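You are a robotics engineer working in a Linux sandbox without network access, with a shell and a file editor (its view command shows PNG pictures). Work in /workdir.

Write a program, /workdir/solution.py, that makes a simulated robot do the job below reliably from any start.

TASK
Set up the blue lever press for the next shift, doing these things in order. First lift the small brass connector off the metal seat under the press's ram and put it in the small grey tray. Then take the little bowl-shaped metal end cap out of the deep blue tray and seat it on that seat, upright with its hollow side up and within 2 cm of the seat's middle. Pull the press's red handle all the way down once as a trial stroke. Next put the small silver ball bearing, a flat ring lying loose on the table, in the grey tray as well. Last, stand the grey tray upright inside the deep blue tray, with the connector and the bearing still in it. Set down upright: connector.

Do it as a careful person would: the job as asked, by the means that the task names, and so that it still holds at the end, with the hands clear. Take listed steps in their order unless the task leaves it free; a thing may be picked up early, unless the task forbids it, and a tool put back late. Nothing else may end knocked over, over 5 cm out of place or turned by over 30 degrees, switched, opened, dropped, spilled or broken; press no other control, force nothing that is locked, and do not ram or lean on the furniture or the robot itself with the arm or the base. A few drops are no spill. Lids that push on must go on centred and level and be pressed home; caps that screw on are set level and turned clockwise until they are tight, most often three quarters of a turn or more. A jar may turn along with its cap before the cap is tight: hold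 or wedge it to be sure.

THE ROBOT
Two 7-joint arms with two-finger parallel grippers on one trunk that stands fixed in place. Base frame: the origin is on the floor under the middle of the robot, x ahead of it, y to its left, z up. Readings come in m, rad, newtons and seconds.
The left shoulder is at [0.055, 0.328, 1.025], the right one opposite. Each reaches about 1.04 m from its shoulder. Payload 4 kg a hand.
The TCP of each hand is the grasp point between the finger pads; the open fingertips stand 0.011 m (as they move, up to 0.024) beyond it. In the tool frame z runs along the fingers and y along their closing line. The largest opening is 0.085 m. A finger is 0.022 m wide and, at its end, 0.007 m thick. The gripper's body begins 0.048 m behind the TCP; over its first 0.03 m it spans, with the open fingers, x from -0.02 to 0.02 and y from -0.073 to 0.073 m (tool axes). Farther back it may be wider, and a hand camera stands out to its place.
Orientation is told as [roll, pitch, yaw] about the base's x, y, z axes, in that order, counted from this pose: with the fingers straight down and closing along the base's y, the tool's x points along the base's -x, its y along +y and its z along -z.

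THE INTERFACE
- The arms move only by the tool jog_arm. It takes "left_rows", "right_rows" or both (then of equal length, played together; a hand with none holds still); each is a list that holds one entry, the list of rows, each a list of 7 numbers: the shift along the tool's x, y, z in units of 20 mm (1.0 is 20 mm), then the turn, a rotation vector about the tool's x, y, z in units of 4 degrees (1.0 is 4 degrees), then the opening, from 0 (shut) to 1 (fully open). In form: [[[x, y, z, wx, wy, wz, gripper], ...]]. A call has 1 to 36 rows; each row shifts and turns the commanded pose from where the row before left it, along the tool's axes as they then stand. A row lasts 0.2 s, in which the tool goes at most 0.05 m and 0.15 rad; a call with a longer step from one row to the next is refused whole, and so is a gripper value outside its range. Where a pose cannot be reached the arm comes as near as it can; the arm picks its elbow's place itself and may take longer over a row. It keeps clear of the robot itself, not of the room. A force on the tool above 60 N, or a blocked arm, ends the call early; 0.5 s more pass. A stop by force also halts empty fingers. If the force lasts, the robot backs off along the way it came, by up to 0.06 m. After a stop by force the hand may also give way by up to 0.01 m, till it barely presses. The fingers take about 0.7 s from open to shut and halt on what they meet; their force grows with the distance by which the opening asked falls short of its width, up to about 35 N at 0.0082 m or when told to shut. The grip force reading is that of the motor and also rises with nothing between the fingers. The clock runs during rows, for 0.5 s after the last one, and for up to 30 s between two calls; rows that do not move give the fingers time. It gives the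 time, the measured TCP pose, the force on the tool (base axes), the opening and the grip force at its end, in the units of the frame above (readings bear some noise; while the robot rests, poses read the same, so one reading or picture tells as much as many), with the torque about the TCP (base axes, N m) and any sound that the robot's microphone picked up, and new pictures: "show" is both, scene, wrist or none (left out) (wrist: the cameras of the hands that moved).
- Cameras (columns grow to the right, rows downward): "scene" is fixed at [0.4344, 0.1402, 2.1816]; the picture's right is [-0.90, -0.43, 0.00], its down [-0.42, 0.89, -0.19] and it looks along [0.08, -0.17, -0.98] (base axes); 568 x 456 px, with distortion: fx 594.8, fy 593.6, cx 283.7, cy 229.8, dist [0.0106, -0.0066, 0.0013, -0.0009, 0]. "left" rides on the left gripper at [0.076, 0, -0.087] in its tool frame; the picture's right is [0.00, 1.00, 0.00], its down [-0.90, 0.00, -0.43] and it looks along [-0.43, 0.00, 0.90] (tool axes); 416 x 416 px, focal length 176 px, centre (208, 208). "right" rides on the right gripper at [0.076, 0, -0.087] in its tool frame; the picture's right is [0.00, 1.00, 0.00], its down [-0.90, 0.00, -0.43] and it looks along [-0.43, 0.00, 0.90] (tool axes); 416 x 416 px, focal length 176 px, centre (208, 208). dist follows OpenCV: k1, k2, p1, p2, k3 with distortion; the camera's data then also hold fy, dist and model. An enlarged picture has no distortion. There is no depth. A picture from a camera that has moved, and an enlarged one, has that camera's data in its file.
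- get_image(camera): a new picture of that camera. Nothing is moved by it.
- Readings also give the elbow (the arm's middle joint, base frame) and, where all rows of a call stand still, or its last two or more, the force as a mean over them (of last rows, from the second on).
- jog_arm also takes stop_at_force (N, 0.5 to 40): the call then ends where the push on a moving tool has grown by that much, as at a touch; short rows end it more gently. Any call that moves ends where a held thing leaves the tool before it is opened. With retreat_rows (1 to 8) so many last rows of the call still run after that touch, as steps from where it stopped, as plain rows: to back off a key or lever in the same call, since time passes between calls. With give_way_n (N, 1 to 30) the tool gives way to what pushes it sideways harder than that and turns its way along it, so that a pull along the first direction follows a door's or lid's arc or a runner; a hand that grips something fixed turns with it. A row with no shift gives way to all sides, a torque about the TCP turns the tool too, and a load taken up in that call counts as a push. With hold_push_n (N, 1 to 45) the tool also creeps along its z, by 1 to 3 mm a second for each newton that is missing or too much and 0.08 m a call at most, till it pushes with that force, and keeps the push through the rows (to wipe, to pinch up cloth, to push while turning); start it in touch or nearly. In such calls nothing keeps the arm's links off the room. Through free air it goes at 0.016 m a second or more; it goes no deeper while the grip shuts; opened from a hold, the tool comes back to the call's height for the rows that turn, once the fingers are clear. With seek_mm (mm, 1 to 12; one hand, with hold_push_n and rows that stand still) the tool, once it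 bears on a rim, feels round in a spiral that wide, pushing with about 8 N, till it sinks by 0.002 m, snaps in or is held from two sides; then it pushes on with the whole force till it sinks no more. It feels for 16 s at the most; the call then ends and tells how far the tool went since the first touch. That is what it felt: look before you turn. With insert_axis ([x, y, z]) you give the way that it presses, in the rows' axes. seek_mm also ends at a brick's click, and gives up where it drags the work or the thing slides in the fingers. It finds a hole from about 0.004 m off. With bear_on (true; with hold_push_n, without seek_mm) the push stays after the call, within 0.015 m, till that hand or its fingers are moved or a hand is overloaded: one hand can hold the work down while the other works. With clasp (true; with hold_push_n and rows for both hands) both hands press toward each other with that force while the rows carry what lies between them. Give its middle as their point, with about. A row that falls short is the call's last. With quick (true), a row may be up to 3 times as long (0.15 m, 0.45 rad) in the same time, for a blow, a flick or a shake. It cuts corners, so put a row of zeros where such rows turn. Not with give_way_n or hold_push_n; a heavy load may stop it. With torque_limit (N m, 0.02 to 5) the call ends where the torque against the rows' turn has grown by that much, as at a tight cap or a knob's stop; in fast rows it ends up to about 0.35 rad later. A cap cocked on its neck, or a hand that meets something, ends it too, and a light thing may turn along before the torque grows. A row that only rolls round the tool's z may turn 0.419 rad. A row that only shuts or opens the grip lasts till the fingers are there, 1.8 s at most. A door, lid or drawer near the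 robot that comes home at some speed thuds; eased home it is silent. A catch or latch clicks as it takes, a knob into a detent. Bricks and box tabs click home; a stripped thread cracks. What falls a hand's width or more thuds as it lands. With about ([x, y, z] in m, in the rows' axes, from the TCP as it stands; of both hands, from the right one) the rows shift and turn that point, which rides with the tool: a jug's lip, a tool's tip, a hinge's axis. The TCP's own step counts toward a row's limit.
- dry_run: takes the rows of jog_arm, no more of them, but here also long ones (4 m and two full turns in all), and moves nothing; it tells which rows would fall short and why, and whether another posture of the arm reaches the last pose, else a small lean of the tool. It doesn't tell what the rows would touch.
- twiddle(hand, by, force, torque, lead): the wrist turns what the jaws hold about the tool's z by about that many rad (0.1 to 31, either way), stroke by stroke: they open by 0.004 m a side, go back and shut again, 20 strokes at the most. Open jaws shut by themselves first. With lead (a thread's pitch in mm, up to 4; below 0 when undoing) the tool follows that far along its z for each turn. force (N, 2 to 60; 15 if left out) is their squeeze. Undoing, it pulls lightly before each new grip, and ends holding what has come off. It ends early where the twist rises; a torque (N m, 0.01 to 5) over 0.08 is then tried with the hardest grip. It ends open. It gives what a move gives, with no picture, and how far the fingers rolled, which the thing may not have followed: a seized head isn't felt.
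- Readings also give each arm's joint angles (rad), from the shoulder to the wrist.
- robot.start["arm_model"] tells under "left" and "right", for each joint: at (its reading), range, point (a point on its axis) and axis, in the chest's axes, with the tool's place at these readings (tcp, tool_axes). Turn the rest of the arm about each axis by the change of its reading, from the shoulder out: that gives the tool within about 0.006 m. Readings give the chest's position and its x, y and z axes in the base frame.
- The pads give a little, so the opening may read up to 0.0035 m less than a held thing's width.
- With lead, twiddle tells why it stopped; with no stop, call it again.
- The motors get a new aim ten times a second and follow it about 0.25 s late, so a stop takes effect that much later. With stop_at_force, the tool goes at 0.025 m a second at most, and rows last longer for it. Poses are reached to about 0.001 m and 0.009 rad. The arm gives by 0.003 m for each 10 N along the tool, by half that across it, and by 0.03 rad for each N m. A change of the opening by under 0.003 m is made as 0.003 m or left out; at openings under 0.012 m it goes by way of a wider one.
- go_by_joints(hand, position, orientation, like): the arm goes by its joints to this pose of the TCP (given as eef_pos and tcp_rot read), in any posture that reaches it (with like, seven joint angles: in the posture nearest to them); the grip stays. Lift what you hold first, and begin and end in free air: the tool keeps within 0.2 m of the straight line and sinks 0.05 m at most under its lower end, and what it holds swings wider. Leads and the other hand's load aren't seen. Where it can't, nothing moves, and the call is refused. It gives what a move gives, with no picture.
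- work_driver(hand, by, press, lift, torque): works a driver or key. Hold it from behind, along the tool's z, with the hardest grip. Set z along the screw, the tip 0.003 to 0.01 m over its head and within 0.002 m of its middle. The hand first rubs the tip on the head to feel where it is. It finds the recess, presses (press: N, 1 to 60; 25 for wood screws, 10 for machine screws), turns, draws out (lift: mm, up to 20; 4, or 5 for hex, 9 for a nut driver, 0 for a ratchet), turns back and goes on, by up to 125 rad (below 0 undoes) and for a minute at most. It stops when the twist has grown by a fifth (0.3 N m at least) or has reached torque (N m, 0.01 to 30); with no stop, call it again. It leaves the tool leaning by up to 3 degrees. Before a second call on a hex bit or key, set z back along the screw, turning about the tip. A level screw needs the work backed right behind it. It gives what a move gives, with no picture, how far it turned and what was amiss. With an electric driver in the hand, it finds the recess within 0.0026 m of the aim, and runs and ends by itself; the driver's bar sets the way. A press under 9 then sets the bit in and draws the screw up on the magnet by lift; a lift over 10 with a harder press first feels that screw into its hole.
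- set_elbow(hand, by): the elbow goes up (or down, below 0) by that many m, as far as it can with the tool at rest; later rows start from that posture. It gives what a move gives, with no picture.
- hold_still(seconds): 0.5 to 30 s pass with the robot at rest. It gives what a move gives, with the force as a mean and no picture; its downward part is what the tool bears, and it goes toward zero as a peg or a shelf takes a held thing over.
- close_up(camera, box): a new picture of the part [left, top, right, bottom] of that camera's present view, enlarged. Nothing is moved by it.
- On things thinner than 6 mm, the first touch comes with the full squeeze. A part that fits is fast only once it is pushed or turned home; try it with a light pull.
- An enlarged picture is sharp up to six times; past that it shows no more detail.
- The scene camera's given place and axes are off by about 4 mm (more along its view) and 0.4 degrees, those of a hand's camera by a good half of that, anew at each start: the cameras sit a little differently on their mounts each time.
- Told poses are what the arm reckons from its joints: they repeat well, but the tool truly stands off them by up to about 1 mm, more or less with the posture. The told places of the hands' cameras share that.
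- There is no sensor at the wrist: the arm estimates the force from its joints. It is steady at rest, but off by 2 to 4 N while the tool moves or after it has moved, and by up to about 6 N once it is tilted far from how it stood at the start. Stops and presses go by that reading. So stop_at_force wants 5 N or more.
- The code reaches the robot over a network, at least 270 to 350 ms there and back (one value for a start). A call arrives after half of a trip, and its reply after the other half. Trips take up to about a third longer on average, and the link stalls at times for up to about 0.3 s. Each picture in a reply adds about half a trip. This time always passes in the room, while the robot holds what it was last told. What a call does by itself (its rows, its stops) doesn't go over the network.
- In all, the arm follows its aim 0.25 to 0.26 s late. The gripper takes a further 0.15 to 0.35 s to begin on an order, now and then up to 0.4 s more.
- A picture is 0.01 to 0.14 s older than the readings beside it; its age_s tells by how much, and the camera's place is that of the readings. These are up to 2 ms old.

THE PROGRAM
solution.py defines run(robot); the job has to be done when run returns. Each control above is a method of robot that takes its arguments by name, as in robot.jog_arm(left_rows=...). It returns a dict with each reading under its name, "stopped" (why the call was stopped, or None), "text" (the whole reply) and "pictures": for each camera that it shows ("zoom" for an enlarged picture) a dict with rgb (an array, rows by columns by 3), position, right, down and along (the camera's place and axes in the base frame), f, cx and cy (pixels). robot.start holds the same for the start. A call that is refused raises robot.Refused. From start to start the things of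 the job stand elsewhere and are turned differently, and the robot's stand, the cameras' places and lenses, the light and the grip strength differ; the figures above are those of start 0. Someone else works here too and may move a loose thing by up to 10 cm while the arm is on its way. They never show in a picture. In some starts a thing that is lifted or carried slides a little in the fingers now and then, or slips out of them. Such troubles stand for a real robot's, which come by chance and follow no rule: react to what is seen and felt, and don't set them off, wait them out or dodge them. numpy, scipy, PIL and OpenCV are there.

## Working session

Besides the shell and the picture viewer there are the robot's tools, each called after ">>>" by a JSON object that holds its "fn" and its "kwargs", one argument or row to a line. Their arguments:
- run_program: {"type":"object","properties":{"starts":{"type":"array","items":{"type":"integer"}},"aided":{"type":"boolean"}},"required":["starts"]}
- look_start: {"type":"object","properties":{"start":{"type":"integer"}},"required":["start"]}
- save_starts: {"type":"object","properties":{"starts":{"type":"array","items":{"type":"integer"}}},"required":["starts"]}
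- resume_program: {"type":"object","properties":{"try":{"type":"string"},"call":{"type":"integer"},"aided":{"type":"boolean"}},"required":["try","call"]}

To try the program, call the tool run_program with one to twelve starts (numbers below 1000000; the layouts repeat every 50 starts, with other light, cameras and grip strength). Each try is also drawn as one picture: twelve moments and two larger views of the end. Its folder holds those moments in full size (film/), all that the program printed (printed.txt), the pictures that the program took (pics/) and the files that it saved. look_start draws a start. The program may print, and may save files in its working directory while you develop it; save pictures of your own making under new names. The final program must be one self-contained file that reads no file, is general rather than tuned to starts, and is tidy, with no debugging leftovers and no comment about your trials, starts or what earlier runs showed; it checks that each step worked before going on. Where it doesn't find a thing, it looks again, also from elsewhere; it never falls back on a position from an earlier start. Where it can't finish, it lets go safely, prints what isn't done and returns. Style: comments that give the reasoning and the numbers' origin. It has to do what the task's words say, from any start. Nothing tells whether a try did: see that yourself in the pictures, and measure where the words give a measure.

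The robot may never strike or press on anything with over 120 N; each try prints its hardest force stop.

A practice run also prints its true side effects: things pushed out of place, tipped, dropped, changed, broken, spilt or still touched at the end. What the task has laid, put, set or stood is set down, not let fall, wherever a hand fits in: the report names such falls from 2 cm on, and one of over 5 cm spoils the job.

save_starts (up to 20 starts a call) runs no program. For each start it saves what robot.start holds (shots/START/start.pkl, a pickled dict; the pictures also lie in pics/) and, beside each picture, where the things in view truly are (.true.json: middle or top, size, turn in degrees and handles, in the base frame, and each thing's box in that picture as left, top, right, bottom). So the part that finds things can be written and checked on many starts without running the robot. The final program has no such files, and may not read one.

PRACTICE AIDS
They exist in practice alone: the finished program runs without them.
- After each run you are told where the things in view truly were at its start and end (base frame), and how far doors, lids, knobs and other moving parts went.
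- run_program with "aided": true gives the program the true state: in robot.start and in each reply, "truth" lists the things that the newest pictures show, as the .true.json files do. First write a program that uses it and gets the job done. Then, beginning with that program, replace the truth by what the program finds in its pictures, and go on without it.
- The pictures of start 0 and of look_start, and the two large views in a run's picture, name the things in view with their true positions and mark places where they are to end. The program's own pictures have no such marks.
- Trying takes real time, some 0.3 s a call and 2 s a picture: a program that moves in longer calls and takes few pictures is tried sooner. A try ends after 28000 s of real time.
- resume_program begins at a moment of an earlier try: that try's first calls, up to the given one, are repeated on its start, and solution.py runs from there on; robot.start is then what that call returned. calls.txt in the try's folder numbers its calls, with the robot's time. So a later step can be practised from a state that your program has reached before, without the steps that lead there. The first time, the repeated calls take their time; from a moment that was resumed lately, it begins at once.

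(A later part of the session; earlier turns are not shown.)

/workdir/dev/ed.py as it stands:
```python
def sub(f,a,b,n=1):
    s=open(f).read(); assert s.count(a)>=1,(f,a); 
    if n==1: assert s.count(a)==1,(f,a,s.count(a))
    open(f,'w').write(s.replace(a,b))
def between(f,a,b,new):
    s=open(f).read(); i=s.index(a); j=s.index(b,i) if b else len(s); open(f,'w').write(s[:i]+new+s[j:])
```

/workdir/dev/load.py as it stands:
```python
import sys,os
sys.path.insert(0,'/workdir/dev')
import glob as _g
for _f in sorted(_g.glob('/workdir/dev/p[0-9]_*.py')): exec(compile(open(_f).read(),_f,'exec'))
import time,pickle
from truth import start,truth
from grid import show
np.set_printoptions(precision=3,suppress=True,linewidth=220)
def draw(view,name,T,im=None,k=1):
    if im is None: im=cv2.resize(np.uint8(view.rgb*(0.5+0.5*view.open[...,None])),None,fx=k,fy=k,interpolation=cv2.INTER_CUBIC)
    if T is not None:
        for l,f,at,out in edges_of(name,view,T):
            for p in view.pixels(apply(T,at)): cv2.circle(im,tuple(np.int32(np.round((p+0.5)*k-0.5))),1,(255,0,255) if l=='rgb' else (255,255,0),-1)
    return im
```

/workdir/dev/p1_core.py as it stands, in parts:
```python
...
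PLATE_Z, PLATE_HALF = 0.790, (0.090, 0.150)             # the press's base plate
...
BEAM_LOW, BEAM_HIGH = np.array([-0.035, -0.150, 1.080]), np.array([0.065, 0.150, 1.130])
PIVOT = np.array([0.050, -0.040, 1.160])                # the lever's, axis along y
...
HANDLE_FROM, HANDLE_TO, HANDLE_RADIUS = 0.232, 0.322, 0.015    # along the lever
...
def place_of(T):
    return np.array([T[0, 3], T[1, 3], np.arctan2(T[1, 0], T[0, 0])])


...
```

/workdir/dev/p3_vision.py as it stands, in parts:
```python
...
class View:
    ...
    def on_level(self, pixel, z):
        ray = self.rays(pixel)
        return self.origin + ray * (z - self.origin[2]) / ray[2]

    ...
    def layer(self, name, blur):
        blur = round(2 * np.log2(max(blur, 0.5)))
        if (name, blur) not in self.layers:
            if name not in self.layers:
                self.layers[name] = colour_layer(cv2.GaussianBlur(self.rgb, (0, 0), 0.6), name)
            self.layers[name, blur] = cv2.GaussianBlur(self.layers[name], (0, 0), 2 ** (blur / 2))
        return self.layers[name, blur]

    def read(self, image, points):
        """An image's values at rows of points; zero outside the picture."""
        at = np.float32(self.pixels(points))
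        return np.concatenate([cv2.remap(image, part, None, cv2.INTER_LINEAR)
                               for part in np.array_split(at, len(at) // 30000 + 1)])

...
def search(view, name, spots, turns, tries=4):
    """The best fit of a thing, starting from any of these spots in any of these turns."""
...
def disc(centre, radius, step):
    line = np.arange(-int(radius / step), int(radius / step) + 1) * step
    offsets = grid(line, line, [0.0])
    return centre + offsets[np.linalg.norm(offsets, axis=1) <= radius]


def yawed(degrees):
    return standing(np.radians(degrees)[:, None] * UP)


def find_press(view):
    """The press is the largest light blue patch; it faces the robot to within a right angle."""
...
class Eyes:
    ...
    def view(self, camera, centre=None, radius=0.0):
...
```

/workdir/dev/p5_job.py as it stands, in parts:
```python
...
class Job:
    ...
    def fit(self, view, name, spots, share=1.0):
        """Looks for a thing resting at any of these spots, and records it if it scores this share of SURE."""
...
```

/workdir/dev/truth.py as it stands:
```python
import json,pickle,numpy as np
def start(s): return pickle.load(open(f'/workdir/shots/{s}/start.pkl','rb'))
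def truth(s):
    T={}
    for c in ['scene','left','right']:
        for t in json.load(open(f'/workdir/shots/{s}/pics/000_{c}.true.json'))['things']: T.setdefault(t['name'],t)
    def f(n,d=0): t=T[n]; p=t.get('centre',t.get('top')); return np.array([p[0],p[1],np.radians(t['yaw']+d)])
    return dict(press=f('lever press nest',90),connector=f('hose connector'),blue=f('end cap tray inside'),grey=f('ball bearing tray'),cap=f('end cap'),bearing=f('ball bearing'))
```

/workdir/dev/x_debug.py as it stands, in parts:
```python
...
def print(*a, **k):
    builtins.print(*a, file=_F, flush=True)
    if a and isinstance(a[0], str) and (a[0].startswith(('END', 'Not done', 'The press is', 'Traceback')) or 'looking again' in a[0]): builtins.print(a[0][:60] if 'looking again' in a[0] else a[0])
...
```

```bash
cd /workdir/dev; cat p3_vision.py
```

```text
# ---------------------------------------------------------------------------
# Seeing.  Every thing has a known shape, so it is found by sliding its edges
# over a picture until the contrast across them is greatest.
# ---------------------------------------------------------------------------
def ramp(x, zero, one):
    return np.clip((x - zero) / (one - zero), 0.0, 1.0)


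def colour_layer(rgb, name):
    """How much each pixel looks like a material; ratios are used, since the light varies."""
    if name == "rgb":
        return np.log(rgb + 25.0)
    r, g, b = rgb[..., 0], rgb[..., 1], rgb[..., 2]
    top = rgb.max(-1) + 15.0
    if name in ("blue", "press"):
        # Green lies 0.2 to 0.35 of the way from red to blue on the tray, 0.5 to 0.65 on the press.
        light = ramp((g - r) / np.maximum(b - r, 10.0), 0.36, 0.50)
        blue = ramp((b - r) / top, 0.15, 0.45) * ramp((b - g) / top, 0.03, 0.16)
        return blue * (light if name == "press" else 1 - light)
    if name == "grey":
        return ramp((rgb.max(-1) - rgb.min(-1)) / top, 0.50, 0.05)
    if name == "red":
        return np.clip((r - np.maximum(g, b)) / top, -0.15, 0.3) / 0.3
    if name == "brass":
        # Its sides mirror the green mat and look olive, but it never has much blue.
        return ramp((np.minimum(r, g + 5) - b) / top, -0.05, 0.22)
    return -top / 150   # "dark"


class View:
    def __init__(self, picture, shift=0.0):
        self.rgb = np.asarray(picture["rgb"], np.float32)
        self.origin = np.array(picture["position"]) + shift
        self.axes = Rotation.from_matrix([picture[k] for k in ("right", "down", "along")]).as_matrix()
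        self.focal = np.array([picture["f"], picture.get("fy", picture["f"])])
        self.centre = np.array([picture["cx"], picture["cy"]]) - 0.5   # to array indices
        self.dist = picture.get("dist")
        self.open = np.ones(self.rgb.shape[:2], np.uint8)   # 0 where something stands in the way
        self.layers = {}

    def pixels(self, points):
        p = (points - self.origin) @ self.axes.T
        xy = p[..., :2] / np.maximum(p[..., 2:], 0.01)
        if self.dist is not None:
            k1, k2, p1, p2, k3 = self.dist
            r2 = np.minimum((xy ** 2).sum(-1, keepdims=True), 2.0)
            xy = xy * (1 + r2 * (k1 + r2 * (k2 + r2 * k3)) + 2 * xy @ [[p2], [p1]]) + r2 * [p2, p1]
        return np.clip(xy * self.focal + self.centre, -1e4, 1e4)

    def scale(self, point):
        """Pixels a metre at this point."""
        return self.focal[0] / max((point - self.origin) @ self.axes[2], 0.01)

    def rays(self, pixels):
        xy = (np.asarray(pixels) - self.centre) / self.focal
        return unit(np.concatenate([xy, np.ones_like(xy[..., :1])], -1)) @ self.axes

    def on_level(self, pixel, z):
        ray = self.rays(pixel)
        return self.origin + ray * (z - self.origin[2]) / ray[2]

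    def down_to(self, z, bench):
        """This view without the pixels whose rays meet something before they come down to height z."""
        rows, columns = self.open.shape
        rays = self.rays(grid(np.arange(1.5, rows, 4), np.arange(1.5, columns, 4))[:, ::-1])
        end = (z - self.origin[2]) / np.minimum(rays[:, 2], -0.02)
        gone = np.zeros(len(rays))
        for _ in range(40):   # each ray may safely go on as far as the nearest solid is away
            on = gone < end
            gone[on] += np.maximum(bench.distance(self.origin + gone[on, None] * rays[on], z - 0.005), 0) * 1.2
        free = np.uint8(gone >= end).reshape(len(np.arange(1.5, rows, 4)), -1)
        view = copy.copy(self)
        view.open = self.open & cv2.resize(free, (columns, rows), interpolation=cv2.INTER_NEAREST)
        return view

    def shows(self, points, margin=0.0):
        """Which points are in plain view, together with this much round them."""
        size = 2 * int(margin * self.scale(points.mean(0))) + 1
        inner = cv2.erode(self.open, np.ones((size, size), np.uint8), borderValue=0)
        return self.read(inner, points[:, None])[:, 0] > 0

    def hide(self, points, margin=0.0):
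        """Masks out the convex body that has these corners."""
        points = points[(points - self.origin) @ self.axes[2] > 0.01]
        if len(points) >= 3:
            hull = cv2.convexHull(np.int32(self.pixels(points)))
            cv2.fillConvexPoly(self.open, hull, 0)
            cv2.polylines(self.open, [hull], True, 0, int(min(200, 2 * margin * self.scale(points.mean(0)))) + 1)

    def layer(self, name, blur):
        blur = round(2 * np.log2(max(blur, 0.5)))
        if (name, blur) not in self.layers:
            if name not in self.layers:
                self.layers[name] = colour_layer(cv2.GaussianBlur(self.rgb, (0, 0), 0.6), name)
            self.layers[name, blur] = cv2.GaussianBlur(self.layers[name], (0, 0), 2 ** (blur / 2))
        return self.layers[name, blur]

    def read(self, image, points):
        """An image's values at rows of points; zero outside the picture."""
        at = np.float32(self.pixels(points))
        return np.concatenate([cv2.remap(image, part, None, cv2.INTER_LINEAR)
                               for part in np.array_split(at, len(at) // 30000 + 1)])

    def contrast(self, edges, poses, width):
        """At each pose: the mean contrast across the edges (about 0 to 1), and the share in view.

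        edges is a list of (layer, full contrast, points, outward directions) in the thing's axes.
        A material has to lie inside its edge; an "rgb" edge counts whichever side is brighter.
        """
        total, seen, count = 0.0, 0.0, 0
        blur = 0.6 * width * self.scale(apply(poses[0], edges[0][2].mean(0)))
        for name, full, at, out in edges:
            def change(way):
                ends = [apply(poses, at + side * width * way) for side in (-1, 1)]
                return self.read(self.layer(name, blur), ends[0]) - self.read(self.layer(name, blur), ends[1]), ends

            step, (inner, outer) = change(out)
            if name == "rgb":   # an edge that crosses the expected one does not count
                lengthwise = change(unit(np.cross(out, at - apply(np.linalg.inv(poses[0]), self.origin))))[0]
                step = np.maximum(np.abs(step).mean(-1) - 2 * np.abs(lengthwise).mean(-1), 0)
            visible = self.read(self.open, inner) & self.read(self.open, outer)
            total = total + (visible * step / (np.abs(step) + full)).sum(-1)
            seen, count = seen + visible.sum(-1), count + len(at)
        # A few edges that happen to be in view must not make a good score by themselves.
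        return total / np.maximum(seen, 0.45 * count), seen / count


def line_edge(corners, spacing):
    """Points on a level outline that runs anticlockwise, and the directions out of it."""
    line = polyline(corners, spacing)
    return (line[1:] + line[:-1]) / 2, unit(np.cross(np.diff(line, axis=0), UP))


def ring_edge(radius, z, n=32):
    return circle(radius, z, n), circle(1.0, 0.0, n)


def unhidden(view, T, outlines, profile, spacing):
    """Those points on a turned part's outlines that the part itself does not hide, and the directions across them.

    profile is the part's half section, as (radius, height) corners.
    """
    eye = apply(np.linalg.inv(T), view.origin)
    at, out = map(np.concatenate, zip(*(line_edge([*line, line[0]], spacing) for line in outlines)))
    sight = unit(eye - at)
    ray = at[:, None] + np.arange(0.0015, 0.04, 0.001)[:, None] * sight[:, None]
    r, z = np.hypot(ray[..., :1], ray[..., 1:2]), ray[..., 2:]
    (r0, z0), (r1, z1) = np.transpose(profile), np.roll(profile, 1, 0).T
    crossings = ((z0 > z) != (z1 > z)) & (r < r0 + (z - z0) * (r1 - r0) / (z1 - z0 + 1e-12))
    bare = ~np.any(crossings.sum(-1) % 2, 1)
    return at[bare], unit(np.cross(np.cross(UP, out), sight))[bare]


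def silhouette(view, T, bodies, spacing):
    """The outline of a union of convex bodies at pose T, as this view sees it."""
    eye = apply(np.linalg.inv(T), view.origin)
    facing = unit(np.concatenate(bodies).mean(0) - eye)
    across = np.linalg.svd(facing[None])[2][1:]

    def flat(points):
        return np.float32(1000 * (points - eye) @ across.T / ((points - eye) @ facing)[:, None])

    hulls = [body[cv2.convexHull(flat(body), returnPoints=False)[:, 0]] for body in bodies]
    at, out = [], []
    for hull in hulls:
        line = polyline([*hull, hull[0]], spacing)
        middle = (line[1:] + line[:-1]) / 2
        normal = unit(np.cross(np.diff(line, axis=0), middle - eye))
        normal *= np.sign(((middle - hull.mean(0)) * normal).sum(-1, keepdims=True))
        bare = np.array([all(cv2.pointPolygonTest(flat(other), p.tolist(), False) < 0
                             for other in hulls if other is not hull)
                         for p in flat(middle + 0.3 * spacing * normal)])
        at.append(middle[bare])
        out.append(normal[bare])
    return np.concatenate(at), np.concatenate(out)


PRESS_BODIES = [box_corners((-PLATE_HALF[0], -PLATE_HALF[1], TABLE_Z), (*PLATE_HALF, PLATE_Z)),
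                box_corners(BEAM_LOW, BEAM_HIGH),
                box_corners((0.030, -0.025, BEAM_HIGH[2]), (0.070, 0.025, 1.185))]
CAP_PROFILE = [(0.024, 0.004), (0.024, 0.0063), (0.0198, 0.0078), (0.0181, 0.016), (0.0131, 0.016), (0.0108, 0.0136),
               (0.0108, 0.009), (0.0, 0.009), (0.0, 0.004)]
UPTURNED_PROFILE = [(0.024, 0.004), (0.024, 0.0063), (0.0181, 0.016)]
HEXAGON, BARB_TIP = circle(0.012, 0.0105, 6), circle(0.004, 0.036, 12)
CONNECTOR_BODIES = [np.concatenate([HEXAGON, HEXAGON * [1, 1, 0]]),
                    np.concatenate([circle(0.0057, 0.0105, 12), circle(0.0057, 0.031, 12), BARB_TIP])]
BARB_PROFILE = [(0.0057, 0.0), (0.0057, 0.031), (0.004, 0.036), (0.0, 0.036), (0.0, 0.0)]
HANDLE_BODY = apply(pose(turn([0, -LEVER_REST, 0]), PIVOT),
                    np.concatenate([circle(HANDLE_RADIUS, z, 12) for z in (HANDLE_FROM, HANDLE_TO)]))


def tray_body(name):
    return box_corners((*-TRAY_HALF[name], 0.003), (*TRAY_HALF[name], TRAY_HEIGHT[name]))


def edges_of(name, view, T):
    """The edges by which a thing at about the pose T is known."""
    if name == "press":
        return [("press", 0.3, *silhouette(view, T, PRESS_BODIES, 0.015)),
                ("red", 0.3, *silhouette(view, T, [HANDLE_BODY], 0.015))]
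    if name == "seat":
        # The rim's top mirrors the ceiling and is grey; its sides mirror the blue plate.
        outer, inner = (line_edge(rectangle([h, h], SEAT_Z + SEAT_RIM), 0.004) for h in (SEAT_HALF, POCKET_HALF))
        return [("grey", 0.3, *outer), ("rgb", 0.2, *outer), ("rgb", 0.2, *inner)]
    if name in TRAY_HALF:
        half, top = TRAY_HALF[name], TRAY_HEIGHT[name]
        return [(name, 0.15, *silhouette(view, T, [tray_body(name)], half[1] / 7)),
                ("rgb", 0.15, *line_edge(rectangle(half, top), half[1] / 4)),
                ("rgb", 0.15, *line_edge(rectangle(half - TRAY_RIM, top), half[1] / 4))]
    if name == "cap" and not upright(T):   # a plain disc
        outline = silhouette(view, T, [np.concatenate([circle(r, z, 32) for r, z in UPTURNED_PROFILE])], 0.005)
        return [("grey", 0.3, *outline), ("rgb", 0.15, *outline)]
    if name == "cap":
        return [("rgb", 0.15, *unhidden(view, T, [circle(r, z, 24) for r, z in CAP_PROFILE[:6]], CAP_PROFILE, 1.0))]
    if name == "bearing":
        seal, bore = ring_edge(0.0088, 0.007, 16), ring_edge(0.0056, 0.007, 16)
        return [("red", 0.2, *seal), ("red", 0.2, bore[0], -bore[1]), ("rgb", 0.3, *ring_edge(0.011, 0.007, 16))]
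    outline = silhouette(view, T, CONNECTOR_BODIES, 0.003)
    if not upright(T):
        return [("brass", 0.3, *outline), ("rgb", 0.15, *outline)]
    # The connector's sides mirror the mat; only what faces up is sure to look like brass.
    tops = unhidden(view, T, [HEXAGON, BARB_TIP], BARB_PROFILE, 0.003)
    return [("brass", 0.3, *tops), ("rgb", 0.15, *tops), ("rgb", 0.15, *outline)]


# For each thing: the width of the first, coarse search step, and the arm on which a turn acts (0: round).
SEARCH = {"press": (0.012, 0.15), "seat": (0.002, 0.0), "blue": (0.008, 0.13),
          "grey": (0.006, 0.085), "cap": (0.002, 0.0), "bearing": (0.0015, 0.0), "connector": (0.002, 0.012)}


def nudged(T, steps):
    """T shifted on the level and turned about its own foot by rows of (dx, dy, dyaw)."""
    return pose(turn(steps[:, 2:3] * UP) @ T[:3, :3], T[:3, 3] + steps * [1, 1, 0])


def polish(view, name, T, width):
    """Climbs from T to the best fit with ever finer steps; gives the pose, its score and share in view."""
    arm = SEARCH[name][1]
    near = np.arange(-2, 3) / 2
    # A round part's rings lie close together, so the search reaches past the next one.
    steps = grid(near, near, near / arm) if arm else grid(*[np.arange(-12, 13) / 2] * 2, [0.0])
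    finest = max(1.2 / view.scale(T[:3, 3]), SEARCH[name][0] / 5)
    width = max(width, finest)
    while True:
        edges = edges_of(name, view, T)
        for stride in (width, width / 2) if width > finest else (width, width / 2, width / 4):
            poses = nudged(T, steps * stride)
            score, seen = view.contrast(edges, poses, width)
            T = poses[score.argmax()]
        if width <= finest:
            return T, score.max(), seen[score.argmax()]
        width = max(width / 2, finest)


def search(view, name, spots, turns, tries=4):
    """The best fit of a thing, starting from any of these spots in any of these turns."""
    if not len(spots):
        return None, 0.0, 0.0
    width = max(SEARCH[name][0], 1.0 / view.scale(spots.mean(0)))
    poses, scores = [], []
    for R in turns:
        edges = edges_of(name, view, shifted(R, spots.mean(0)))
        poses.append(shifted(R, spots))
        scores += [view.contrast(edges, part, width)[0] for part in np.array_split(poses[-1], len(spots) // 5000 + 1)]
    poses, scores, fits = np.concatenate(poses), np.concatenate(scores), []
    while len(fits) < tries and scores.max() > -1:
        T = poses[scores.argmax()]
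        fits.append(polish(view, name, T, width))
        # The next try starts from a different hill.
        scores[(np.linalg.norm(poses[:, :3, 3] - T[:3, 3], axis=1) < 2.5 * width)
               & (np.abs(poses[:, :3, 0] @ T[:3, 0]) > 0.95)] = -1
    return max(fits, key=lambda fit: fit[1])


def disc(centre, radius, step):
    line = np.arange(-int(radius / step), int(radius / step) + 1) * step
    offsets = grid(line, line, [0.0])
    return centre + offsets[np.linalg.norm(offsets, axis=1) <= radius]


def yawed(degrees):
    return standing(np.radians(degrees)[:, None] * UP)


def find_press(view):
    """The press is the largest light blue patch; it faces the robot to within a right angle."""
    count, labels, stats, centres = cv2.connectedComponentsWithStats(np.uint8(view.layer("press", 3) > 0.4))
    fits = [(None, 0.0, 0.0)]
    for i in 1 + np.argsort(-stats[1:, cv2.CC_STAT_AREA])[:2]:
        guess = view.on_level(centres[i], (PLATE_Z + BEAM_HIGH[2]) / 2) * [1, 1, 0]
        turns = yawed(np.degrees(np.arctan2(guess[1], guess[0])) + np.arange(-90, 91, 6))
        fits.append(search(view, "press", disc(guess, 0.15, 0.015), turns))
    return max(fits, key=lambda fit: fit[1])


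def find_thing(view, name, spots):
    """Searches only those spots where the thing's colour shows; a part may be upright or fallen."""
    layer, size, least = {"blue": ("blue", 0.04, 0.3), "grey": ("grey", 0.025, 0.4), "cap": ("grey", 0.010, 0.3),
                          "bearing": ("red", 0.004, -0.35), "connector": ("brass", 0.004, 0.2)}[name]
    if len(spots):
        points = spots + (0.010 if name == "connector" else height_of(name) / 2) * UP
        colour = view.read(view.layer(layer, size * view.scale(points.mean(0))), points[:, None])[:, 0]
        # A tray may be known by its rim while its middle is hidden.
        spots = spots[(colour > least) | (name in TRAY_HALF) & ~view.shows(points, size)]
    turns = np.arange(0, 180, 6) if name in TRAY_HALF else np.arange(0, 60, 15) if name == "connector" else np.zeros(1)
    best = search(view, name, spots, yawed(turns))
    if name in FALLEN:
        T, score, seen = search(view, name, spots, yawed(np.arange(0, 360, 360 if name == "cap" else 15)) @ FALLEN[name])
        # A fallen part is known by its outline alone, which an upright one may share: it has to fit much
        # better.  A cap has to be in nearly full view as well, or its hollow may just be hidden.
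        weight = 0.55 * ramp(seen, 0.2, 0.8) if name == "cap" else 0.8
        best = max(best, (T, score * weight, seen), key=lambda fit: fit[1])
    return best


def mount_error(view, tool):
    """Where a hand's camera truly sits against its told place (tool axes), from the open fingertips."""
    y, z, at, out = 0.0430, 0.0105, [], []
    lines = [([[PAD_HALF, y, z], [-PAD_HALF, y, z], [-PAD_HALF, y, z - 0.030]], [0, -1, 0]),
             ([[PAD_HALF, y + 0.006, z], [PAD_HALF, y, z]], [0.8, 0, 0.6])]
    for (corners, outward), side in itertools.product(lines, ([1, 1, 1], [1, -1, 1])):
        at.append(polyline(corners, 0.0012)[1:-1] * side)
        out.append(np.tile(np.multiply(outward, side), (len(at[-1]), 1)))
    edges = [("dark", 0.4, np.concatenate(at), np.concatenate(out))]
    best, near = np.zeros(3), np.arange(-4, 5)
    for width, stride in ((0.003, 0.0015), (0.0015, 0.0007), (0.0007, 0.0003), (0.0007, 0.0001)):
        steps = best + grid(near, near, near) * stride
        best = steps[view.contrast(edges, tool @ pose(p=steps), width)[0].argmax()]
    return -best


class Eyes:
    """Takes pictures, corrected for how the cameras sit and masked where the robot is in the way."""

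    def __init__(self, rig):
        self.rig = rig
        self.first = {camera: View(picture) for camera, picture in rig.state["pictures"].items()}
        self.first_tool = {hand: rig.tool(hand) for hand in HANDS}
        self.mount = {hand: np.zeros(3) for hand in HANDS}
        self.scene_shift = np.zeros(3)
        for hand in HANDS:
            tips = View(self.picture(hand, rig.tool(hand)[:3, 3], 0.06))
            self.mount[hand] = mount_error(tips, rig.tool(hand))

    def picture(self, camera, centre=None, radius=0.0):
        """The camera's whole view, or an enlargement that takes in a ball round centre."""
        if centre is not None:
            lens = self.first[camera]
            if camera in HANDS:
                centre = apply(self.first_tool[camera] @ np.linalg.inv(self.rig.tool(camera)), centre)
            size = np.array(lens.open.shape[::-1])
            half = size * max(radius * lens.scale(centre) / size.min(), 1 / 12)   # sharp up to six times
            if half[0] < 0.45 * size[0]:
                middle = np.clip(lens.pixels(centre), half, size - half)
                box = np.round([*(middle - half), *(middle + half)]).astype(int).tolist()
                return self.rig.robot.close_up(camera=camera, box=box)["pictures"]["zoom"]
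        return self.rig.robot.get_image(camera=camera)["pictures"][camera]

    def view(self, camera, centre=None, radius=0.0):
        rig, picture = self.rig, self.picture(camera, centre, radius)
        if camera == "scene":
            view = View(picture, self.scene_shift)
            for hand in HANDS:
                centres, radii = rig.body(hand, rig.joints(hand)[None])
                for ball, r in zip(centres[0], radii):
                    cv2.circle(view.open, np.int32(view.pixels(ball)).tolist(), int(r * view.scale(ball)), 0, -1)
            return view
        tool = rig.tool(camera)
        view = View(picture, tool[:3, :3] @ self.mount[camera])
        view.hide(apply(tool, box_corners(*PALM)))
        for outline, half in finger_outlines(rig.opening(camera)):
            sides = finger_points(outline, half, 1.0)
            for finger in (sides[:2], sides[2:]):
                view.hide(apply(tool, np.concatenate(finger)), 0.001)
        return view
```

```bash
cd /workdir/runs; grep -n -A60 "take grey" 041_start74/dbg.txt | cut -c1-170 | head -70
```

```text
80:#167 t404 [1168s] take grey w17 left lean 10d cost 3.4 final True
81-   #177 t424 see grey      leftz  s0.59 v0.95 [0.7606 0.2386 0.75  ] err  -2.4   0.6 yaw 0.1 dz 0
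82-   #180 t429 see grey      leftz  s0.49 v0.82 [0.7612 0.2388 0.75  ] err  -1.8   0.8 yaw -0.0 dz 0
83-   #181 t432 jog_arm left [0.7207, 0.1739, 0.8173] F [0.9, 0.3, 2.9] op 0.0364 
84-   #182 t433 jog_arm left [0.7208, 0.1737, 0.808] F [1.0, 1.3, 1.3] op 0.0364 
85-   #183 shut: 0.0171 [0.3 1.  2.2]
86-#184 t436 [1235s] put grey w17 left lean 10d cost 3.4 final True
87-   #185 t440 jog_arm left [0.7113, 0.1526, 0.9455] F [1.3, 1.9, 1.0] op 0.0 stopped in row 12 (left hand): the held thing left the tool; the commanded pose is now the 
88-the left hand was stopped: stopped in row 12 (left hand): the held thing left the tool; the commanded pose is now the measured one; looking again
89-#185 t440 [1244s] withdraw 
90-#186 t441 [1247s] find grey
91-   #187 t441 see grey      scenez s0.32 v0.55 [0.7305 0.2083 0.75  ] err  16.5  28.3 yaw 0.5 dz 0
92-#187 t441 [1249s] hunt grey
93-   #195 t458 see grey      scene  s0.65 v1.00 [0.7139 0.1832 0.75  ] err  -0.1   3.2 yaw 0.0 dz 0
94-   #195 t458 see grey      scene  s0.26 v0.43 [ 0.8853 -0.2264  0.79  ] err 171.3 -406.4 yaw 78.0 dz 40
95-#195 t458 [1311s] find connector
96-#196 t458 [1356s] hunt connector
97-   #198 t458 see connector scenez s0.43 v1.00 [0.6736 0.1684 0.757 ] err   0.6   3.4 dz 0
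98-   #199 t458 see connector scenez s0.45 v1.00 [0.6736 0.1686 0.757 ] err   0.6   3.6 dz 0
99-#199 t458 [1365s] find bearing
100-   #200 t458 see bearing   scenez s0.08 v0.81 [0.6738 0.1833 0.757 ] err -62.2  -9.7 dz 0
101-#200 t458 [1368s] hunt bearing
102-   #202 t458 see bearing   scenez s0.71 v1.00 [0.7365 0.1964 0.757 ] err   0.5   3.4 dz 0
103-   #203 t458 see bearing   scenez s0.71 v1.00 [0.7365 0.1964 0.757 ] err   0.5   3.4 dz 0
104:#203 t458 [1377s] take grey w17 left lean 10u cost 3.0 final True
105-   #208 t493 see grey      leftz  s0.66 v0.91 [0.715  0.1802 0.75  ] err   1.0   0.2 yaw 0.4 dz 0
106-   #211 t498 see grey      leftz  s0.61 v0.78 [0.7147 0.1803 0.75  ] err   0.7   0.3 yaw 0.1 dz 0
107-   #212 t501 jog_arm left [0.7542, 0.246, 0.8175] F [-0.6, 0.4, 1.6] op 0.036 
108-   #213 t503 jog_arm left [0.7545, 0.2457, 0.8077] F [-1.1, 0.4, 2.4] op 0.036 
109-   #214 shut: 0.0168 [-0.4 -0.7  2.2]
110-#215 t506 [1432s] put grey w17 left lean 10u cost 3.0 final True
111-   #216 t509 jog_arm left [0.7529, 0.2488, 0.9201] F [-0.4, 0.0, -0.1] op 0.0 stopped in row 9 (left hand): the held thing left the tool; the commanded pose is now th
112-the left hand was stopped: stopped in row 9 (left hand): the held thing left the tool; the commanded pose is now the measured one; looking again
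113-#216 t509 [1441s] withdraw 
114-#217 t510 [1445s] find grey
115-   #218 t510 see grey      scenez s0.10 v0.18 [0.712  0.1986 0.75  ] err -24.0 -21.4 yaw -73.5 dz 0
116-#218 t510 [1446s] hunt grey
117-   #221 t518 see grey      scene  s0.68 v1.00 [0.7364 0.2247 0.75  ] err   0.4   4.7 yaw -0.3 dz 0
118-   #221 t518 see grey      scene  s0.26 v0.43 [ 0.8853 -0.2264  0.79  ] err 149.3 -446.4 yaw 79.0 dz 40
119-#221 t518 [1482s] find connector
120-   #222 t518 see connector scenez s0.48 v1.00 [0.6963 0.1921 0.757 ] err   0.3   3.1 dz 0
121-#222 t518 [1523s] find bearing
122-   #223 t518 see bearing   scenez s0.03 v1.00 [0.7845 0.2403 0.757 ] err  59.5  63.3 dz 0
123-#223 t518 [1526s] hunt bearing
124-   #225 t518 see bearing   scenez s0.73 v1.00 [0.7248 0.1802 0.757 ] err  -0.2   3.2 dz 0
125-   #226 t518 see bearing   scenez s0.73 v1.00 [0.7248 0.18   0.757 ] err  -0.2   3.0 dz 0
126:#226 t518 [1535s] take grey w17 left lean 10u cost 3.3 final True
127-   #231 t549 see grey      leftz  s0.67 v0.91 [0.7375 0.2211 0.75  ] err   1.5   1.1 yaw -0.2 dz 0
128-   #234 t554 see grey      leftz  s0.62 v0.78 [0.7372 0.221  0.75  ] err   1.2   1.0 yaw -0.1 dz 0
129-   #235 t557 jog_arm left [0.778, 0.2859, 0.8184] F [1.1, 1.3, 0.8] op 0.036 
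130-   #236 t559 jog_arm left [0.7778, 0.2858, 0.8078] F [0.8, 0.1, 1.7] op 0.036 
131-   #237 shut: 0.0168 [ 0.6 -1.2  2.4]
132-#238 t562 [1593s] put grey w17 left lean 10u cost 3.3 final True
133-   #242 t572 see blue      leftz  s0.75 v0.44 [ 0.5431 -0.1573  0.75  ] err   1.1   0.7 yaw 0.4 dz 0
134-   #243 t572 see grey      leftz  s0.57 v0.41 [ 0.5315 -0.1725  0.8868] err   1.5   1.5 yaw -0.1 dz 1
135-   in hand: slid [-1.6815  0.1348 -1.9998] err [ 1.4599  1.2781 -1.1752] tilt 0
136-   #245 t581 jog_arm left [0.5606, -0.1076, 0.827] F [0.2, 0.8, -0.9] op 0.0168 
137-   #246 t583 jog_arm left [0.5606, -0.1075, 0.8152] F [0.4, 0.5, 1.0] op 0.0168 
138-   #251 t590 see grey      leftz  s0.68 v0.90 [ 0.5319 -0.1763  0.757 ] err   0.9   0.7 yaw -0.1 dz 0
139-   #252 t590 see connector leftz  s0.43 v1.00 [ 0.4971 -0.2145  0.764 ] err   1.1   0.5 dz 0
140-   #252 t590 see connector leftz  s0.29 v1.00 [ 0.5054 -0.21    0.7765] err   9.4   5.0 (fallen model) dz 12
141-   #253 t590 see bearing   leftz  s0.72 v1.00 [ 0.5272 -0.2214  0.764 ] err   1.2   0.6 dz 0
142-#256 t603 [1706s] find grey
143-   #257 t603 see grey      scenez s0.61 v0.80 [ 0.5231 -0.1885  0.757 ] err  -7.9 -11.5 yaw -0.1 dz 0
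144-#257 t603 [1708s] find connector
145-   #258 t603 see connector scenez s0.44 v1.00 [ 0.4947 -0.2127  0.764 ] err  -1.3   2.3 dz 0
146-   #258 t603 see connector scenez s0.35 v1.00 [ 0.497  -0.2035  0.7765] err   1.0  11.5 (fallen model) dz 12
147-#258 t603 [1711s] find cap
148-   #259 t603 see cap       scenez s0.48 v1.00 [ 0.8199 -0.2093  0.81  ] err  -1.1   2.7 dz 0
149-   #259 t603 see cap       scenez s0.55 v1.00 [ 0.8195 -0.207   0.826 ] err  -1.5   5.0 (fallen model) dz 16
```

```bash
cd /workdir/dev; cat p[0-9]_*.py > /tmp/final.py; awk 'length>120{print FILENAME":"FNR": "length}' p[0-9]_*.py; python -m pyflakes /tmp/final.py 2>&1 | head; python - <<'EOF'
import ast,re,collections
s=open('/tmp/final.py').read(); t=ast.parse(s)
names=set()
for n in ast.walk(t):
    if isinstance(n,(ast.FunctionDef,ast.ClassDef)): names.add(n.name)
    if isinstance(n,ast.Name) and isinstance(n.ctx,ast.Store): names.add(n.id)
    if isinstance(n,ast.Attribute) and isinstance(n.ctx,ast.Store): names.add(n.attr)
    if isinstance(n,ast.arg): names.add(n.arg)
print([n for n in names if len(re.findall(r'\b%s\b'%n,s))<2])
# unused locals
for f in ast.walk(t):
    if isinstance(f,ast.FunctionDef):
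        st={n.id for n in ast.walk(f) if isinstance(n,ast.Name) and isinstance(n.ctx,ast.Store)}|{a.arg for a in f.args.args}
        ld={n.id for n in ast.walk(f) if isinstance(n,ast.Name) and isinstance(n.ctx,ast.Load)}
        u=st-ld-{'_','self'}
        if u: print(f.name,u)
EOF
cat > t_pr.py <<'EOF'
from load import *
for s in range(0,30,3):
    st=start(s); T=truth(s); o='%d'%s
    for h in ('scene','left','right'):
        P,sc,seen=find_press(View(st['pictures'][h]))
        o+=' | %s %.2f %.2f %s'%(h,sc,seen,None if P is None else ((place_of(P)-T['press'])*[1e3,1e3,57]).round(0))
    print(o,flush=True)
EOF
python t_pr.py
```

```text
p3_vision.py:310: 121
p4_plan.py:229: 123
p4_plan.py:454: 122
p5_job.py:127: 125
p5_job.py:191: 123
python3.13: No module named pyflakes
['labels', 'run', 'rank']
find_press {'count', 'labels'}
plan_leg {'rank'}
leave {'name'}
0 | scene 0.66 1.00 [10. -2.  0.] | left 0.16 0.52 [-51. 179.  67.] | right 0.19 0.54 [ -81. -135.  -81.]
3 | scene 0.68 0.88 [-4. -1. -0.] | left 0.25 0.48 [-122.   82.   75.] | right 0.56 0.54 [-1. -2. -0.]
6 | scene 0.67 1.00 [ 6. -7. -0.] | left 0.19 0.39 [-290.   80.  135.] | right 0.19 0.55 [-148. -101.  -41.]
9 | scene 0.67 1.00 [ 8. -6. -0.] | left 0.18 0.47 [-134.  105.   73.] | right 0.21 0.58 [-116. -107.   -4.]
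12 | scene 0.69 1.00 [ 1. -6. -1.] | left 0.18 0.49 [-115.  108.   62.] | right 0.20 0.60 [-83. -79.  -2.]
15 | scene 0.68 1.00 [ 6. 14. -1.] | left 0.24 0.45 [337. 164. -65.] | right 0.15 0.48 [   97. -1154.    39.]
18 | scene 0.70 1.00 [ 4. -1. -1.] | left 0.35 0.60 [  6. -19.  -7.] | right 0.06 0.47 [-337. -445.   15.]
21 | scene 0.68 0.88 [ 4.  1. -0.] | left 0.19 0.51 [-86. 150.  57.] | right 0.54 0.54 [-5. -8. -1.]
24 | scene 0.63 1.00 [ 0. 13. -1.] | left 0.17 0.49 [-100.  101.   76.] | right 0.54 0.51 [16.  1.  5.]
27 | scene 0.67 1.00 [ 4. -1. -0.] | left 0.12 0.47 [-116.  142.   70.] | right 0.21 0.62 [-118. -115.    1.]
```

```bash
cd /workdir/dev; cat > e7.py <<'EOF'
from ed import *
between('p3_vision.py','def find_press(view):','def find_thing','''def find_press(view):
    """The press makes the largest light blue patches; it faces the robot to within a right angle."""
    _, _, stats, centres = cv2.connectedComponentsWithStats(np.uint8(view.layer("press", 3) > 0.4))
    # From high above, its plate and its beam make one patch; from a hand, the plate shows by itself.
    z = (PLATE_Z + BEAM_HIGH[2]) / 2 if view.origin[2] > PIVOT[2] + HANDLE_TO else PLATE_Z
    fits = [(None, 0.0, 0.0)]
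    for i in 1 + np.argsort(-stats[1:, cv2.CC_STAT_AREA])[:2]:
        guess = view.on_level(centres[i], z) * [1, 1, 0]
        turns = yawed(np.degrees(np.arctan2(guess[1], guess[0])) + np.arange(-90, 91, 6))
        fits.append(search(view, "press", disc(guess, 0.15, 0.015), turns))
    return max(fits, key=lambda fit: fit[1])


''')
EOF
PYTHONPATH=. python e7.py; python t_pr.py
```

```text
0 | scene 0.66 1.00 [10. -2.  0.] | left 0.43 0.43 [ 5. -3. -0.] | right 0.41 0.43 [ 1.  7. -0.]
3 | scene 0.68 0.88 [-4. -1. -0.] | left 0.30 0.40 [-77.   2.  73.] | right 0.56 0.54 [-1. -2. -0.]
6 | scene 0.67 1.00 [ 6. -7. -0.] | left 0.15 0.12 [ -95. -289.   -7.] | right 0.59 0.45 [ 5. -2.  0.]
9 | scene 0.67 1.00 [ 8. -6. -0.] | left 0.25 0.39 [-88.  19.  68.] | right 0.61 0.49 [-1. -2. -0.]
12 | scene 0.69 1.00 [ 1. -6. -1.] | left 0.29 0.43 [ 22. -65. 108.] | right 0.56 0.54 [ 0. -1. -1.]
15 | scene 0.68 1.00 [ 6. 14. -1.] | left 0.50 0.55 [10. -0. -0.] | right 0.30 0.44 [  246. -1236.   -90.]
18 | scene 0.70 1.00 [ 4. -1. -1.] | left 0.46 0.57 [ 7. -6.  1.] | right 0.26 0.17 [ 6. -4. -3.]
21 | scene 0.68 0.88 [ 4.  1. -0.] | left 0.31 0.38 [4. 5. 1.] | right 0.54 0.54 [-5. -8. -1.]
24 | scene 0.63 1.00 [ 0. 13. -1.] | left 0.22 0.36 [ -7. -68.  71.] | right 0.54 0.51 [17.  2.  5.]
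27 | scene 0.67 1.00 [ 4. -1. -0.] | left 0.21 0.25 [-73. -53.  47.] | right 0.56 0.54 [-4. -1. -1.]
```

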